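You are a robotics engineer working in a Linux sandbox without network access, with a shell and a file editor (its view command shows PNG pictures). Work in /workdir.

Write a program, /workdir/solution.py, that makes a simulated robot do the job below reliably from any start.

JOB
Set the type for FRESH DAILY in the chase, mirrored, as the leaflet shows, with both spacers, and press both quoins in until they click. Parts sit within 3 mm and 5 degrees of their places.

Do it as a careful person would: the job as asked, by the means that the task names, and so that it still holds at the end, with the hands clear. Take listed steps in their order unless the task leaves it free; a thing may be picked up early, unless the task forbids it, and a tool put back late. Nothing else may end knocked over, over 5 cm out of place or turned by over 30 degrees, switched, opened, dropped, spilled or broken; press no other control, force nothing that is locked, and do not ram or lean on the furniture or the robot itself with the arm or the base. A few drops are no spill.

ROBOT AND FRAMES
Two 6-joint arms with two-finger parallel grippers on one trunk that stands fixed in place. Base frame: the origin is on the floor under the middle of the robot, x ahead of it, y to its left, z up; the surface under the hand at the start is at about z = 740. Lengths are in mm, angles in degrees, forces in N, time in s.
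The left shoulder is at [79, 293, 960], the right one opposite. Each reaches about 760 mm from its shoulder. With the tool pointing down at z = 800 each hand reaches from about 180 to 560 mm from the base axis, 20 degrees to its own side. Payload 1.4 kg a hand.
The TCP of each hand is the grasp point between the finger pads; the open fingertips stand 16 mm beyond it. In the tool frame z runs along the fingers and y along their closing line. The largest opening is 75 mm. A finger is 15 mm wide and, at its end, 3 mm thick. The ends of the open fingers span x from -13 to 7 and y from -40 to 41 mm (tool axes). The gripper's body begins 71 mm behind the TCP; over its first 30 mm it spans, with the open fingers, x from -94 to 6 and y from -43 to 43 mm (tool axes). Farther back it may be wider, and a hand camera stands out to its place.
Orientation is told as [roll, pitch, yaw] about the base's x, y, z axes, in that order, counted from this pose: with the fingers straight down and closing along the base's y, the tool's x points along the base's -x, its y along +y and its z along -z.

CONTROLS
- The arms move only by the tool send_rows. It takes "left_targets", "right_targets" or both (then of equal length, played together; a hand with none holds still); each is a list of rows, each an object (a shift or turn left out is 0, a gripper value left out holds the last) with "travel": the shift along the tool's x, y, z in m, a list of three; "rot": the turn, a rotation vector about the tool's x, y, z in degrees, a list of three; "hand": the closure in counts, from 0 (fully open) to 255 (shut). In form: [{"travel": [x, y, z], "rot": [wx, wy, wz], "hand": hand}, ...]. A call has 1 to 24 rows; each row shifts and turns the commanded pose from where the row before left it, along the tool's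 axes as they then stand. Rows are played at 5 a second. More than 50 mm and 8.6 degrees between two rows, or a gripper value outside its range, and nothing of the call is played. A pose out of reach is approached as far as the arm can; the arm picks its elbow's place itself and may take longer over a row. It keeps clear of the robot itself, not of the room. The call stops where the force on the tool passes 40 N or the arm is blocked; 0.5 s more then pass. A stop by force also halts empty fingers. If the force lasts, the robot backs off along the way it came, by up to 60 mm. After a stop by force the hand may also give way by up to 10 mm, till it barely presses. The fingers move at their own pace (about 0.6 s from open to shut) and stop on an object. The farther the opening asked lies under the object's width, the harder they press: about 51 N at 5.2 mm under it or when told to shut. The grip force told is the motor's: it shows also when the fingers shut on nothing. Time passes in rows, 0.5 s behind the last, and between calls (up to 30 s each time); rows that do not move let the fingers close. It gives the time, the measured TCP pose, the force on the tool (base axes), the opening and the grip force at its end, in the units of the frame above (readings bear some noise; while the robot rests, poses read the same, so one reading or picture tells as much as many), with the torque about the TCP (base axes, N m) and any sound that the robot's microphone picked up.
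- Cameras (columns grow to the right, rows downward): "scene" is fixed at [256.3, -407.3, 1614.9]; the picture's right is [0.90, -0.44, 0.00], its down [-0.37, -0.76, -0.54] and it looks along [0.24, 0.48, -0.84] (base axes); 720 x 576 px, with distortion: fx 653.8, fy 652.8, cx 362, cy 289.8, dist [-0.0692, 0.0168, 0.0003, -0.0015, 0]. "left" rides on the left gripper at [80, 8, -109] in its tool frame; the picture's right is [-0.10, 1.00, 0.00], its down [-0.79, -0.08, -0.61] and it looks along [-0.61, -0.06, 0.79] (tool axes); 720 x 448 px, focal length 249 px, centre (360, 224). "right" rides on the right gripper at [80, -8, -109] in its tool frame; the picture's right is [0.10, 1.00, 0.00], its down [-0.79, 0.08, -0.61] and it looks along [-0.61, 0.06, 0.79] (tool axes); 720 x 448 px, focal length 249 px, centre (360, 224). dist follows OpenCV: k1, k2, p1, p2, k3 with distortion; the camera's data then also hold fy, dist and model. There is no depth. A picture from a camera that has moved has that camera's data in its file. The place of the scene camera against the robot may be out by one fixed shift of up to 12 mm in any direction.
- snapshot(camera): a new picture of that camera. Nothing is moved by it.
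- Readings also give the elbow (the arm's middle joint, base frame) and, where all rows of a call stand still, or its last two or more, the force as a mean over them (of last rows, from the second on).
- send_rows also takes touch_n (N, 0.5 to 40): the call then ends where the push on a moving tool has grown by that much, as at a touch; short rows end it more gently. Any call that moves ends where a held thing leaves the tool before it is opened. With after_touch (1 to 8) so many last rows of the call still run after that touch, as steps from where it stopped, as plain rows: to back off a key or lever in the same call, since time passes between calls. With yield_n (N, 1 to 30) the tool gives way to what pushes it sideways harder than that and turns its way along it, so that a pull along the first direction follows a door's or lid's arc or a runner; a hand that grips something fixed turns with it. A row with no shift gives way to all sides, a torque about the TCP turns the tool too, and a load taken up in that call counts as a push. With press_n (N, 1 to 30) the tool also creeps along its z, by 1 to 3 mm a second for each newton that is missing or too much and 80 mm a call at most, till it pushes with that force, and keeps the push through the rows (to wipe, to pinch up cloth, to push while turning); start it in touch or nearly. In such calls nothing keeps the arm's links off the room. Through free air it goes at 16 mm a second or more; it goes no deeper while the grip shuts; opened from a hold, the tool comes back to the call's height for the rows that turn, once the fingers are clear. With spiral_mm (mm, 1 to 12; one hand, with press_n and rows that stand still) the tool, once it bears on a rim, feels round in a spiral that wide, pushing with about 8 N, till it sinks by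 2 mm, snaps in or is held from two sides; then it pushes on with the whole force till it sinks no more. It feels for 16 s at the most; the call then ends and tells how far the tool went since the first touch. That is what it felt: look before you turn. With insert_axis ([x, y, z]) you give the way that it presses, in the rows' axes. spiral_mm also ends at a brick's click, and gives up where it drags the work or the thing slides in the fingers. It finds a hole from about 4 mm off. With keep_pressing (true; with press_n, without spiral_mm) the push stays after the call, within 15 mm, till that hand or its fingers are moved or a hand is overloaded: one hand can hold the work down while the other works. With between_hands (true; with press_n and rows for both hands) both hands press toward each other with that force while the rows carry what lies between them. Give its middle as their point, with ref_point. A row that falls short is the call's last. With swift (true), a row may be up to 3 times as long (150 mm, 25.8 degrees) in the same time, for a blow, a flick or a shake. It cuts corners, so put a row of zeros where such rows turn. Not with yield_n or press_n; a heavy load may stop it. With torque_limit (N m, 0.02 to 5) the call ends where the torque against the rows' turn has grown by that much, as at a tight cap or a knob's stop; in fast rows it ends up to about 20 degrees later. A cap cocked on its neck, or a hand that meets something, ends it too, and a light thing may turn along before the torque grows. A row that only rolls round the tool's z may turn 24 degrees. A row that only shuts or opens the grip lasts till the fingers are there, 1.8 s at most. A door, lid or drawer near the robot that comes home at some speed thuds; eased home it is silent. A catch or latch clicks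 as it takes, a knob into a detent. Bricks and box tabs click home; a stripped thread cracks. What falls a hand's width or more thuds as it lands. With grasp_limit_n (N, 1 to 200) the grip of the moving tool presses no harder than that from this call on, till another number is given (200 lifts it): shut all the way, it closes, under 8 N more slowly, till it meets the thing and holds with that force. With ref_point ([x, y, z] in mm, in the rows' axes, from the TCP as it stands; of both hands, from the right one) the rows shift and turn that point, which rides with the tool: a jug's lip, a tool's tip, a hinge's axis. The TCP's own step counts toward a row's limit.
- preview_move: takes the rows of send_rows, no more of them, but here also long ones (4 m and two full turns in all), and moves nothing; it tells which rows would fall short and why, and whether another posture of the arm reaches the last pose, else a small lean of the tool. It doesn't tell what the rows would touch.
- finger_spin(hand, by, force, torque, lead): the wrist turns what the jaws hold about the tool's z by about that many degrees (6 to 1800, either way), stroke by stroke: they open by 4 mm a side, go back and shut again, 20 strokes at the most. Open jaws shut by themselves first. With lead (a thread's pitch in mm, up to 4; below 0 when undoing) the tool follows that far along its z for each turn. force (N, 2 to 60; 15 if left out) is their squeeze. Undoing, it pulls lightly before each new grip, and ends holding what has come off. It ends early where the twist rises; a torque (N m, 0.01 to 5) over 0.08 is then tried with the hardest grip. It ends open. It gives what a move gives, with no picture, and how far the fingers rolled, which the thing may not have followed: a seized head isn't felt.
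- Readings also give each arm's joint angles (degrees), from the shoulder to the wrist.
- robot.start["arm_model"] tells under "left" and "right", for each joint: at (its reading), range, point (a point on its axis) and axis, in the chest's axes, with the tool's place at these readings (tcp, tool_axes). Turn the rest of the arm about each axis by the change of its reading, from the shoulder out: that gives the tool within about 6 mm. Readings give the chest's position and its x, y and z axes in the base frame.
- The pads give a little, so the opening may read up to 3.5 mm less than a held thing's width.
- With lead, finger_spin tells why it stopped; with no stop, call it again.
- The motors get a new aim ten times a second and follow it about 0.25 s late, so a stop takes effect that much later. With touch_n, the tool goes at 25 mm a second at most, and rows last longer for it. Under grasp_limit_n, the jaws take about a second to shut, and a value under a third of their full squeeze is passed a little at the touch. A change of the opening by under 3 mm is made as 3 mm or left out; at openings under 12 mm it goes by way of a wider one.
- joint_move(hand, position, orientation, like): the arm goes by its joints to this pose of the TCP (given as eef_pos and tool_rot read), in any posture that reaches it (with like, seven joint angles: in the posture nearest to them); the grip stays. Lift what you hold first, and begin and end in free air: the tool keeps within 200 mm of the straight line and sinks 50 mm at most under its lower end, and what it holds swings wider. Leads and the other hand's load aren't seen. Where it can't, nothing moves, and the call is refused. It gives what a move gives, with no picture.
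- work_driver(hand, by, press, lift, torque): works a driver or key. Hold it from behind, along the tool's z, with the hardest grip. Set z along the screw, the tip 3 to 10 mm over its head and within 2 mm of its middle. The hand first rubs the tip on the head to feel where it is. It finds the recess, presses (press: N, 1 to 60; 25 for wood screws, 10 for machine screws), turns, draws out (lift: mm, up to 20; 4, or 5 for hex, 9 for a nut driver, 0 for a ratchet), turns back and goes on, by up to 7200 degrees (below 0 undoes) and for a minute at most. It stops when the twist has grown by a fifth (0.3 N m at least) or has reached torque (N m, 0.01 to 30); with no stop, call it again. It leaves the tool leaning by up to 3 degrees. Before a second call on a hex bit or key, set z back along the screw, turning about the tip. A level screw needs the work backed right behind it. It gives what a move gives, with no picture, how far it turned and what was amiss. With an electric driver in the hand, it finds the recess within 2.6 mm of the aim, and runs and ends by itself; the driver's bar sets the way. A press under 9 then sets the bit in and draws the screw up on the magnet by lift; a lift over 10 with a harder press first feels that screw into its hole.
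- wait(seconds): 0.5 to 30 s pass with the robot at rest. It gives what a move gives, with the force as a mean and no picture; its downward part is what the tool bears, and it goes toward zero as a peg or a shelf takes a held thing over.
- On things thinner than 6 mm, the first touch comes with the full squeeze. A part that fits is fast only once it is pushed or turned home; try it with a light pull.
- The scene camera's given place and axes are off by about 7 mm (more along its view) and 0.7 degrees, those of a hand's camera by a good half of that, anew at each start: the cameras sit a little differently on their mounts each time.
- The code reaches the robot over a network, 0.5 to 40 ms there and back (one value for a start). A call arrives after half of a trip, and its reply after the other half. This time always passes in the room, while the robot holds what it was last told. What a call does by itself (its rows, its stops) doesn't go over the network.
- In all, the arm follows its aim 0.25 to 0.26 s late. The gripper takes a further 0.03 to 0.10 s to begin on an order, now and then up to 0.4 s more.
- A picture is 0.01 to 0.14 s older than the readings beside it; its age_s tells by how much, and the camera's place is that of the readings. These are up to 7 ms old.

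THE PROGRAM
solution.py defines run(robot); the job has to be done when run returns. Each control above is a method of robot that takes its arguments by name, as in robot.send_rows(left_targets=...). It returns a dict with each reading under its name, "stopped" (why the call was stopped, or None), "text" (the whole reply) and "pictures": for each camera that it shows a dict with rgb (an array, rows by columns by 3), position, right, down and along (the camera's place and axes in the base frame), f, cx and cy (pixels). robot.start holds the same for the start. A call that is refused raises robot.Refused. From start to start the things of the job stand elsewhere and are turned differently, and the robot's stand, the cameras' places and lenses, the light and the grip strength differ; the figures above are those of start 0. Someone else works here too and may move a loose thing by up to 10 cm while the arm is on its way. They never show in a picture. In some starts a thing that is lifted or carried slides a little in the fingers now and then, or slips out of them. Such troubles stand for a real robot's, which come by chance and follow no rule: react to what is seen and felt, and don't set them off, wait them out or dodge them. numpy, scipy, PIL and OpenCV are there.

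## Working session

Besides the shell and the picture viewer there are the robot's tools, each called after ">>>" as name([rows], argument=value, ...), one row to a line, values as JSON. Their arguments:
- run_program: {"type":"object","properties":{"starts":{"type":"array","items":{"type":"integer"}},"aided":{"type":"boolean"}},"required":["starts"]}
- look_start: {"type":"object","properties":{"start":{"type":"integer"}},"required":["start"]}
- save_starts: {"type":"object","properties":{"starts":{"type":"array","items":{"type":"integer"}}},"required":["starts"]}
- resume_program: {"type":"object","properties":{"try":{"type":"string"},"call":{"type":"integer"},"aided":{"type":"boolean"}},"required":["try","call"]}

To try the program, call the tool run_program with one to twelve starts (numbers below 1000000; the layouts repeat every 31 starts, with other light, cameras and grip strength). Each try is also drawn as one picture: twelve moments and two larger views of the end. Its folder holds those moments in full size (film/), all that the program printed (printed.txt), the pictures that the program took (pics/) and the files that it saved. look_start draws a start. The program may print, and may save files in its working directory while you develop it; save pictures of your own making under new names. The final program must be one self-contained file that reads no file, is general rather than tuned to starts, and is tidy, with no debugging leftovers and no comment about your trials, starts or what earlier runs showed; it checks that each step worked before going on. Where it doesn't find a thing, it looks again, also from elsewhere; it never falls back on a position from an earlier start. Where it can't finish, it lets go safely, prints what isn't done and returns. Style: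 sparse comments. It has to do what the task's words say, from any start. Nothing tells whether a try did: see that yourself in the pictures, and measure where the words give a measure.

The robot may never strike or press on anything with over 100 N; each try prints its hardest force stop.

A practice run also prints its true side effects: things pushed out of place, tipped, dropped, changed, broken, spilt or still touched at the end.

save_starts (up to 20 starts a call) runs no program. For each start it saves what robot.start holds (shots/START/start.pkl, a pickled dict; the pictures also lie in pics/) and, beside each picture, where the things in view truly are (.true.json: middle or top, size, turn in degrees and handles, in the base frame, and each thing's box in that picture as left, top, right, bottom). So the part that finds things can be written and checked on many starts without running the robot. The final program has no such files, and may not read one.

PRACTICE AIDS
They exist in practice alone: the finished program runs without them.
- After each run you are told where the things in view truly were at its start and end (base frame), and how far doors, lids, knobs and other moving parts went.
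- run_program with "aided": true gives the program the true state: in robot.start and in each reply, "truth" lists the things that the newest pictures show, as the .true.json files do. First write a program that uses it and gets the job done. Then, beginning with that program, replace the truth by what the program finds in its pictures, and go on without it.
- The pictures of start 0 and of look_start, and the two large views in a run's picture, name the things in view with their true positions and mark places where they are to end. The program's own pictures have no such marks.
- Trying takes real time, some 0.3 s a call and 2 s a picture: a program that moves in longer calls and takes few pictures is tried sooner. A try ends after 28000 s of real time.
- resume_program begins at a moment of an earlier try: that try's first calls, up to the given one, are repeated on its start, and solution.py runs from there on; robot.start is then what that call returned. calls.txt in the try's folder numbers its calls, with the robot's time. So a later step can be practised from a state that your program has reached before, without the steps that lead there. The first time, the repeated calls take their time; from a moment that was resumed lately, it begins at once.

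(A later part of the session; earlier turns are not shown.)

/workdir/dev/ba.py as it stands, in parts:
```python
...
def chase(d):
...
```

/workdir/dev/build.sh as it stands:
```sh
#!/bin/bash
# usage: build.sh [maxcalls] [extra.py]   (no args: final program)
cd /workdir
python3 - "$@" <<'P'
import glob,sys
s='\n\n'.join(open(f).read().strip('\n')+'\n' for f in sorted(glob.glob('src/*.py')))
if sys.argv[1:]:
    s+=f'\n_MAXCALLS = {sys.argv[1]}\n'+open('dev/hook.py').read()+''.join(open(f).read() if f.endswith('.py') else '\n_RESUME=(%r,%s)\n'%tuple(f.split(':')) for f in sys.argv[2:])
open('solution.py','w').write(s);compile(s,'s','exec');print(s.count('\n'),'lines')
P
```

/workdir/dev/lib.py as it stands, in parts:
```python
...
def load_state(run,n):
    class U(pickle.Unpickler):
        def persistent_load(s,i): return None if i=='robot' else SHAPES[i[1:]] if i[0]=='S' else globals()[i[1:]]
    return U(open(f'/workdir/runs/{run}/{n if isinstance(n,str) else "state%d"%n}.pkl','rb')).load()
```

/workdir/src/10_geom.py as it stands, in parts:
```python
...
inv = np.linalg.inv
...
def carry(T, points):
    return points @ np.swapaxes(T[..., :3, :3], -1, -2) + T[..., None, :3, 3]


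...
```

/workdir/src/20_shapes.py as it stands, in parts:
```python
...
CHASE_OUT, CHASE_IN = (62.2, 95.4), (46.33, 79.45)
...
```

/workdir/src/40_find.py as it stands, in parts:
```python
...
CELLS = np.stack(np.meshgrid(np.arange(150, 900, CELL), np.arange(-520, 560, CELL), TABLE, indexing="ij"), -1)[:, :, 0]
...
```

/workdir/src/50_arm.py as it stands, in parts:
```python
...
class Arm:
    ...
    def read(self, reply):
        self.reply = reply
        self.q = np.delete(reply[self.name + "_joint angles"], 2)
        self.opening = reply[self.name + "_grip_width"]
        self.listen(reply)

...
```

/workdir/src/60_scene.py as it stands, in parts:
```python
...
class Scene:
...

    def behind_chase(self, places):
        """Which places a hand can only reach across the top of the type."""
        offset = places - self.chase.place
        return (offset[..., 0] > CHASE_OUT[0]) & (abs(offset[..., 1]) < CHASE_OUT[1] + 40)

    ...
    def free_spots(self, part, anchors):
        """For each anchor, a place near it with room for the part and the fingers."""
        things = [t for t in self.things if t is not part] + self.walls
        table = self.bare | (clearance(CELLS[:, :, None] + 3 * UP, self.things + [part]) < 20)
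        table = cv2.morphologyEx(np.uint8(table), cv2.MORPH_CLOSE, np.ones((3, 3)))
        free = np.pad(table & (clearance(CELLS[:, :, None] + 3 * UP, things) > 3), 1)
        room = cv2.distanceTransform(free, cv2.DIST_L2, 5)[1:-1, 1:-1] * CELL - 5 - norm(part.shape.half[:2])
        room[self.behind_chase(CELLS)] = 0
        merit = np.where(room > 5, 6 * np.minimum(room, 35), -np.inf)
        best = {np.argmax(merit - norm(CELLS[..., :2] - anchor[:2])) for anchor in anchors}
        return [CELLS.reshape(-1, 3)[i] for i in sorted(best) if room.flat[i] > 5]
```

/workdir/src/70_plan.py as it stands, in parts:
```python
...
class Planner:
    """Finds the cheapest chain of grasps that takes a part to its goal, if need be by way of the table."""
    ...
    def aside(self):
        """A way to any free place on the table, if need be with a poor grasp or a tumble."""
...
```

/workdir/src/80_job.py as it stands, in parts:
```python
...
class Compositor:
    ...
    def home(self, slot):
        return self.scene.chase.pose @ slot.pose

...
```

```bash
cd /workdir && cat src/70_plan.py; grep -n "CHASE_OUT" src/*.py
```

```text
# ---------------------------------------------------------------- planning grasps and regrasps

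TILTS = (-40, -30, -20, -10, 0, 10, 20, 27, 34, 41, 48, 54)
SHALLOW, DEEP = 7.0, 12.0
PICK_SPARE, PAD_GIVE = 14, 1.2
DROPS = (0, 2, 4, 6, 8)
TRANSFER_COST = 8.0

Transfer = collections.namedtuple("Transfer", "arm grasp width spare put final")


def put_spare(part):
    """How far the fingers open in the chase. A finger between the quoins would spring the first one."""
    return 10 if part.kind == "quoin" else 4


def grasps_of(shape, rest, nips=(0,)):
    """Hand poses in a part's frame with their width and cost, for the part lying in this way."""
    half = abs(rest[:3, :3]) @ shape.half
    for yaw in (0, 90, 180, 270):
        along, across = half[:2] if yaw % 180 == 0 else half[1::-1]
        deep = min(DEEP, 2 * half[2] - 5)
        holds = [(deep, x) for x in ((0, -15, 15, -30, 30) if along > 25 else (0, -0.35 * along, 0.35 * along))]
        holds += [(SHALLOW, nip * along) for nip in nips if nip or deep == DEEP]
        for tilt, (depth, x) in itertools.product(TILTS, holds if across < 22 else ()):
            centring = np.clip(depth * np.tan(np.radians(tilt - 21)) / 2, -0.3 * along, 0.3 * along)
            tip = shift(x + centring, 0, half[2] - depth + 5.4 * abs(np.sin(np.radians(tilt))))
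            cost = ((tilt - 3) / 28) ** 2 + 2.5 * abs(x) / along + (depth < deep)
            yield inv(rest) @ turn("z", yaw) @ tip @ turn("y", -tilt) @ DOWN @ inv(TIP), round(2 * across), cost


def skewed(rest, grasp, width, cost):
    """Grasps that are not square to the faces, which will do for a move across the table."""
    tip, up = grasp @ TIP, rest[2, :3]
    ahead = tip[:3, 2] - (up @ tip[:3, 2]) * up
    for (axis, angle), sign in itertools.product([(up, 9), (up, 18), (up, 27), (tip[:3, 0], 9), (tip[:3, 0], 18)], (1, -1)):
        skew = moved(tip, angle * np.r_[ahead / 6, sign * axis])
        uneven = width * abs(up @ skew[:3, 1])
        yield skew @ inv(TIP), width + angle // 4, cost + angle / 5 + (angle / 11) ** 2 + uneven


def leanings(pose, shape, axes, angles):
    """The pose, and the same leant over by these angles with its lowest point as high, each with a cost."""
    yield pose, 0.0
    rest = rest_of(pose)
    for axis, angle, sign in itertools.product(axes, angles, (1, -1)):
        leant = pose @ inv(rest) @ turn(axis, sign * angle) @ rest
        yield shift(z=(abs(leant[2, :3]) - abs(pose[2, :3])) @ shape.half) @ leant, (angle / 9) ** 2


class Stations:
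    """Poses at which a part may be taken or let go, with the cost of each arm and grasp there."""

    def __init__(self, planner, entries):
        self.planner = planner
        self.nodes, self.poses, price, self.spare = map(np.array, zip(*entries))
        self.checked = np.zeros(len(price), bool)
        self.costs = np.full((len(planner.arms), len(price), len(planner.grasps)), np.inf, np.float32)
        height = np.einsum("pk,gkj->pgj", self.poses[:, 2], planner.grasps)
        lowest = (height[..., :3] @ HAND_TIPS.T).min(-1) + height[..., 3] - TABLE
        pose, grasp = np.nonzero(lowest > 12)
        tools = self.poses[pose] @ planner.grasps[grasp]
        tilt = np.degrees(np.arctan2(-tools[:, 2, 0], -tools[:, 2, 2]))
        poor_view = (0.45 if planner.part.kind in TYPE_CASE else 0.9) * np.maximum(abs(tilt + 5) - 17, 0)
        square = abs(planner.grasps[grasp, :3, 1]).max(1) > 0.995
        setting = np.where(self.spare[pose] == put_spare(planner.part), np.where(square, poor_view, np.inf), 0)
        for costs, arm in zip(self.costs, planner.arms):
            costs[pose, grasp] = price[pose] + arm.strain(tools) + setting + 3 * ramp(lowest[pose, grasp], 24, 12)

    def check(self, index):
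        """Add the cost of coming near other things at one pose."""
        planner, spare = self.planner, self.spare[index]
        self.checked[index] = True
        least, ample = (0.3, 2.5) if spare < PICK_SPARE else (1.5, 7)
        for width in np.unique(planner.widths):
            rows = np.flatnonzero((planner.widths == width) & np.isfinite(self.costs[:, index]).any(0))
            local = hand_points(width, spare)
            points = carry(self.poses[index] @ planner.grasps[rows], local)
            tips = local[:, 2] > -10
            gap = np.min([clearance(points[:, tips], planner.obstacles), clearance(points[:, ~tips], planner.obstacles) - 4,
                          clearance(points, planner.scene.walls) - 4], 0)
            fits = (gap > least) & (points[..., 2].min(1) > TABLE + 2.5)
            self.costs[:, index, rows] += np.where(fits, 3 * ramp(gap, ample, least) ** 2, np.inf)


class Planner:
    """Finds the cheapest chain of grasps that takes a part to its goal, if need be by way of the table."""

    START, GOAL = 0, 1

    def __init__(self, scene, arms, part, goal):
        self.scene, self.arms, self.part, self.goal = scene, arms, part, goal
        self.obstacles = [t for t in scene.things if t is not part]
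        self.holder = next((arm for arm in arms if arm.held is part), None)
        now = rest_of(part.pose)
        self.rests = [now]
        if all((now @ S)[2, 2] < 0.5 for S in part.shape.symmetries):
            self.rests += [RESTS[0]] + ([RESTS[1], RESTS[4]] if now[2, 2] < -0.5 else [])

    def choose_among(self, grasps):
        if self.holder:
            grasps = grasps + [(inv(self.holder.grip), round(self.holder.opening + PAD_GIVE), 0.0)]
        self.grasps, self.widths, prices = map(np.array, zip(*grasps))
        self.prices = np.tile(prices, (len(self.arms), 1))
        for failed in self.part.failures:
            alike = np.einsum("gij,ij->g", self.grasps[:, :3, :3], failed.grasp[:3, :3])
            self.prices[self.arms.index(failed.arm)] += 4 * ramp(alike, 2.7, 3)

    def on_table(self, rests, leans):
        """Picks and puts at free places, each pose with a node of its own."""
        place, shape = self.part.place, self.part.shape
        anchors = [place, *np.array([(400, 0), (300, 0), (450, 130), (450, -130), (380, 280), (380, -280)])]
        poses = [shift(*spot + abs(rest[2, :3]) @ shape.half * UP) @ turn("z", yaw) @ rest
                 for spot in self.scene.free_spots(self.part, anchors) for yaw in range(0, 360, 30) for rest in rests]
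        picks = [(node, pose, 0, PICK_SPARE) for node, pose in enumerate(poses, 2)]
        puts = [(node, leant, price + norm(pose[:3, 3] - place) / 500, PICK_SPARE) for node, pose in enumerate(poses, 2)
                for leant, price in leanings(pose, shape, "xy", leans)]
        return picks, puts

    def search(self, picks, puts):
        picks, puts = Stations(self, picks), Stations(self, puts)
        for _ in range(400):
            to_go = np.full(max(picks.nodes.max(), self.GOAL) + 1, np.inf, np.float32)
            to_go[self.GOAL] = 0
            for _ in range(5):
                onward = puts.costs + to_go[puts.nodes, None]
                whole = picks.costs + (onward.min(1) + self.prices + TRANSFER_COST)[:, None]
                np.minimum.at(to_go, picks.nodes, whole.min((0, 2)))
            if self.holder:
                whole[:, picks.nodes == self.START] = np.inf
                arm = self.arms.index(self.holder)
                whole[arm, 0, -1] = to_go[self.START] = onward[arm, :, -1].min() + TRANSFER_COST
                picks.checked[0] = True
            if np.isinf(to_go[self.START]):
                break
            node, route, settled = self.START, [], True
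            while node != self.GOAL:
                rows = np.flatnonzero(picks.nodes == node)
                arm, row, grasp = np.unravel_index(whole[:, rows].argmin(), whole[:, rows].shape)
                pick, put = rows[row], onward[arm, :, grasp].argmin()
                node = puts.nodes[put]
                route.append(Transfer(self.arms[arm], self.grasps[grasp], self.widths[grasp],
                                      picks.spare[pick], puts.poses[put], node == self.GOAL))
                for stations, index in ((picks, pick), (puts, put)):
                    if not stations.checked[index]:
                        stations.check(index)
                        settled = False
            if settled:
                return route, to_go[self.START]
        return [], np.inf

    def route(self):
        part = self.part
        self.choose_among([grasp for rest in self.rests for grasp in grasps_of(part.shape, rest)])
        picks = [(self.START, part.pose, 0, PICK_SPARE)]
        puts = [(self.GOAL, shift(z=drop) @ goal @ S, 4 * price + 0.3 * drop, put_spare(part))
                for goal, price in leanings(self.goal, part.shape, "y", (4, 8, 12) if part.kind == "long spacer" else ())
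                for S in part.shape.symmetries for drop in DROPS[:1 if part.kind == "quoin" else None]]
        route, cost = self.search(picks, puts)
        if cost > 2 * TRANSFER_COST + 3:
            lean = 40 if "spacer" in part.kind else 12  # a spacer can only be righted by letting it tip over
            more_picks, more_puts = self.on_table(self.rests, [lean] * (len(self.rests) > 1))
            route = self.search(picks + more_picks, puts + more_puts)[0] or route
        return route

    def aside(self):
        """A way to any free place on the table, if need be with a poor grasp or a tumble."""
        grasps = [skew for grasp in grasps_of(self.part.shape, self.rests[0]) for skew in skewed(self.rests[0], *grasp)]
        grasps += [grasp for rest in RESTS if rest[2, :3] @ self.part.pose[2, :3] > 0.25
                   for grasp in grasps_of(self.part.shape, rest, (0, -0.7, 0.7))]
        self.choose_among([] if self.holder else grasps)
        picks = [(self.START, self.part.pose, PICK_SPARE - spare, spare) for spare in (PICK_SPARE, 7)]
        puts = (self.on_table(RESTS, (12, 24, 36)) if self.holder else self.on_table(self.rests[:1], () if self.part.flat else (20,)))[1]
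        puts = [(self.GOAL, pose, price + 8 * (rest_of(pose) is not self.rests[0]) + 9 * (norm(pose[:3, 3] - self.part.place) < 30), spare)
                for _, pose, price, spare in puts]
        return [transfer._replace(final=False) for transfer in self.search(picks, puts)[0]] if puts else []


def outlook(scene, arms, spot, views):
    """The arm and the pose of its hand for a good sight of the spot, from elsewhere than the views."""
    yaws, tilts, backs = np.array(list(itertools.product(range(0, 360, 15), (-15, 0, 15, 40), (0, 40, 80, 130, 190)))).T
    backs += 50 * (tilts > 15)
    poses = shift(*spot[:2], TABLE + 115) @ turn("z", yaws) @ shift(-backs) @ turn("y", -tilts) @ DOWN
    price = backs / 40 + tilts / 30 + 2 * (tilts > 15) + 2 * (backs > 150)
    price += 99 * (clearance(carry(poses, hand_points(75, 0)), scene.walls) < 20)
    eyes = (poses @ arms[0].mount)[:, :3, 3]
    for view in views:
        price += 4 * ramp(norm(eyes - view.place), 150, 0) + 7 * np.cos(np.radians(heading(eyes - spot) - heading(view.place - spot))) ** 2
    costs = np.array([price + arm.strain(poses) + 3 * rank for rank, arm in enumerate(arms)])
    arm, best = np.unravel_index(costs.argmin(), costs.shape)
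    if costs[arm, best] > 99:
        raise Mishap("no camera can get there")
    return arms[arm], poses[best]


def pointing(scene, arms, spots, end):
    """The arm and the pose of its shut fingertips that best reach one of the spots and go on from it to the end."""
    choices = itertools.product(range(len(spots)), range(0, 360, 15), TILTS, (0, -12, 12, -24, 24))
    rank, yaws, tilts, leans = np.array(list(choices)).T
    tips = (shift(*spots[rank].T) @ turn("z", yaws + heading(scene.chase.pose[:3, 0]))
            @ turn("x", leans) @ turn("y", -tilts) @ DOWN)
    price = rank + (yaws % 90 > 0) + ((tilts + 5) / 20) ** 2 + abs(leans) / 8
    beyond = shift(*18 * unit(end - spots[0])) @ tips
    costs = np.array([price + np.maximum(arm.strain(tips @ inv(TIP)), arm.strain(beyond @ inv(TIP))) for arm in arms])
    costs[costs > 30] = np.inf
    able = np.isfinite(costs).any(0)
    points = carry(tips[able] @ inv(TIP), hand_points(0, 0))
    gap = np.min([clearance(points + way, scene.things + scene.walls) for way in (0, end - tips[able, None, :3, 3])], 0)
    costs[:, able] += 6 * ramp(gap, 5, 0) ** 2 + 2 * np.maximum(-gap, 0) + 99 * (gap < -1.5)
    arm, best = np.unravel_index(costs.argmin(), costs.shape)
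    if costs[arm, best] > 99:
        raise Mishap("the fingers cannot get there")
    return arms[arm], tips[best]
src/20_shapes.py:123:CHASE_OUT, CHASE_IN = (62.2, 95.4), (46.33, 79.45)
src/20_shapes.py:125:CHASE_AND_LUGS = [(CORNERS + UP) * half for half in ((*CHASE_OUT, RIM / 2), (13, 119, 2))]
src/20_shapes.py:129:    (a, b), (c, d), (e, f), (g, h, k) = CHASE_OUT, CHASE_IN, END_NOTCH, SIDE_NOTCH
src/60_scene.py:183:        return (offset[..., 0] > CHASE_OUT[0]) & (abs(offset[..., 1]) < CHASE_OUT[1] + 40)
src/60_scene.py:200:            if self.chase and (abs(carry(inv(self.chase.pose), new.place)[0, :2]) < CHASE_OUT).all():
```

```bash
cd /workdir && grep -n "def carry" -A4 src/10_geom.py && python3 - <<'E'
s=open('src/60_scene.py').read()
s=s.replace('''    def behind_chase(self, places):
''','''    def over_chase(self, places):
        return (abs(carry(inv(self.chase.pose), places)[..., :2]) < CHASE_OUT).all(-1)

    def behind_chase(self, places):
''')
s=s.replace('''            if self.chase and (abs(carry(inv(self.chase.pose), new.place)[0, :2]) < CHASE_OUT).all():
''','''            if self.chase and self.over_chase(new.place).all():
''')
s=s.replace('''        room[self.behind_chase(CELLS)] = 0
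''','''        room[self.over_chase(CELLS) | self.behind_chase(CELLS)] = 0
''')
open('src/60_scene.py','w').write(s)
E
cat dev/lib.py | head -40; ls runs/045_start221 | grep state | tr '\n' ' '; grep -n -B1 "PLAN ASIDE" runs/045_start221/trace.txt | grep STATE
```

```text
57:def carry(T, points):
58-    return points @ np.swapaxes(T[..., :3, :3], -1, -2) + T[..., None, :3, 3]
59-
60-
61-def moved(T, step):
import os;os.environ["OMP_NUM_THREADS"]=os.environ["OPENBLAS_NUM_THREADS"]="1"
import glob,pickle,json,sys,time
sys.path.insert(0,'/workdir/dev')
for _f in sorted(glob.glob('/workdir/src/*.py')): exec(compile(open(_f).read(),_f,'exec'))
np.set_printoptions(suppress=True,precision=2,linewidth=200)
from plot import grid,panel
def draw(view,things,sc=3,crop=None,others=()):
    im=cv2.resize((view.image*[1,1.05,1.05])[...,::-1].clip(0,255).astype(np.uint8),None,fx=sc,fy=sc,interpolation=cv2.INTER_CUBIC)
    for t in things:
        o=Outline(view,t,[*things,*others])
        if not len(o.points): continue
        o.search(1.5);P=carry(t.pose,o.points);m=o.misses(P)
        for u,w,tr,e in zip(view.project(P),o.weight,o.trust,m):
            cv2.circle(im,tuple(int(round(a)) for a in((u+.5)*sc-.5)),1 if w>.3 else 0,(0,255,0) if abs(e)<.8 and tr>.15 else (255,0,255),-1)
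    if crop: im=im[int(crop[1]*sc):int(crop[3]*sc),int(crop[0]*sc):int(crop[2]*sc)]
    return im
def readpose(r,h): return frame(Rotation.from_euler('xyz',r[h+'_tool_rot'],degrees=True).as_matrix(),r[h+'_eef_pos'])@DOWN
def kind_of(n): return n.split()[1].upper() if n.startswith('letter') else {'spring quoin':'quoin'}.get(n,n)
def true_thing(t):
    k=kind_of(t['name'])
    if k not in SHAPES: return None
    T=shift(*t['centre'][:2],np.mean(t['foot_top_z']))@turn('z',t['yaw']+90)
    if k=='quoin' and t['tilt']>45: T=T@turn('x',-90)
    return Thing(k,T)
def true_layout(s):
    ts={}
    for c in ('scene','left','right'):
        for t in json.load(open(f'/workdir/shots/{s%31}/pics/000_{c}.true.json'))['things']:
            if true_thing(t): ts[(t['name'],tuple(t['centre']))]=true_thing(t)
    return list(ts.values())
def describe(t,pick):
    a,b=pick@t.grasp,t.put@t.grasp;f=lambda T:round(np.degrees(np.arctan2(-T[2,0],-T[2,2])));l=lambda T:round(np.degrees(np.arccos(min(1,abs(T[2,:3]).max()))))
    return f"{t.arm.name[0]}{t.width}:{f(a)}{'/%d'%l(pick) if l(pick) else ''}{'>%d'%f(b) if f(a)!=f(b) else ''}{'/%d'%l(t.put) if l(t.put) else ''}"
def load_views(run,keep=lambda l:True):
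    """(log entry, View, things) for each logged picture"""
    V=pickle.load(open(f'{run}/log.pkl','rb'))['V'];snaps=[int(l.split()[0]) for l in open(f'{run}/calls.txt') if 'snapshot' in l]
    files=[f for f in sorted(glob.glob(f'{run}/pics/*.png'),key=lambda f:int(os.path.basename(f).split('_')[0])) if not os.path.basename(f).startswith('000')]
    byn=dict(zip(snaps,files))
    for l in V:
        if not keep(l) or l['n'] not in byn: continue
state1039.pkl state1072.pkl state1111.pkl state1148.pkl state1191.pkl state1225.pkl state1269.pkl state1290.pkl state1325.pkl state1352.pkl state1391.pkl state464.pkl state467.pkl state492.pkl state529.pkl state539.pkl state569.pkl state600.pkl state609.pkl state632.pkl state663.pkl state675.pkl state700.pkl state726.pkl state744.pkl state788.pkl state828.pkl state866.pkl state905.pkl state941.pkl state972.pkl state992.pkl 7-STATE 467
23-STATE 492
59-STATE 539
80-STATE 569
110-STATE 609
124-STATE 632
154-STATE 675
170-STATE 700
```

```bash
cd /workdir && sed -i 's/self.over_chase(new.place).all():/self.over_chase(new.place):/' src/60_scene.py && sed -n 40,80p dev/lib.py && cat > dev/taside.py <<'E'
exec(open('/workdir/dev/lib.py').read())
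for n,k in ((492,'S'),(569,'E'),(632,'R')):
    c=load_state('runs/045_start221',n)
    part=[t for t in c.scene.loose if t.kind==k][0]
    p=Planner(c.scene,c.arms,part,c.home(c.slots[1]))
    print(k,[t.put[:3,3] for t in p.aside()], bool(c.scene.over_chase(part.place)), bool(c.scene.over_chase(np.array([300,0,750.]))))
E
python3 dev/taside.py
```

```text
        if not keep(l) or l['n'] not in byn: continue
        f=byn[l['n']];p=json.load(open(f[:-4]+'.json'));p['rgb']=cv2.imread(f)[...,::-1].copy()
        v=View(p,l['balance']);v.read=v.pose;v.pose=l['pose'];v.riders=[Thing('hand',l['pose']@inv(l['mount']),hand_shape(l['opening']))]
        if l['held']: v.riders.append(Thing(*l['held']))
        yield l,v,[Thing(k,T) for k,T,*_ in l['things']]
def truth_of(l):
    if not l['truth']: return []
    tr=l['truth'][0]; tr=tr['things'] if isinstance(tr,dict) and 'things' in tr else tr
    return sum((v['things'] if isinstance(v,dict) else v for v in tr.values()),[]) if isinstance(tr,dict) else tr
def true_chase(s):
    L=true_layout(s); return ([t.place+[195.3,170,-14] for t in L if t.kind=='P']+[t.place+[120.3,-235,-14] for t in L if t.kind=='T'])[0]
def load_state(run,n):
    class U(pickle.Unpickler):
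        def persistent_load(s,i): return None if i=='robot' else SHAPES[i[1:]] if i[0]=='S' else globals()[i[1:]]
    return U(open(f'/workdir/runs/{run}/{n if isinstance(n,str) else "state%d"%n}.pkl','rb')).load()Traceback (most recent call last):
  File "/workdir/dev/taside.py", line 3, in <module>
    c=load_state('runs/045_start221',n)
  File "<string>", line 54, in load_state
FileNotFoundError: [Errno 2] No such file or directory: '/workdir/runs/runs/045_start221/state492.pkl'
```

```bash
cd /workdir && sed -i "s#'runs/045_start221'#'045_start221'#" dev/taside.py && python3 dev/taside.py && mkdir -p bak/046 && cp src/*.py bak/046/ && bash dev/build.sh && md5sum solution.py && grep -n "open(\|pickle\|truth\|_p(" solution.py
```

```text
S [array([370. ,  40. , 753.8])] True False
E [array([520. , 250. , 753.8])] True False
R [array([ 380. , -120. ,  753.8])] True False
2164 lines
1038928ad2c8873c1e8b5892e4792e56  solution.py
```

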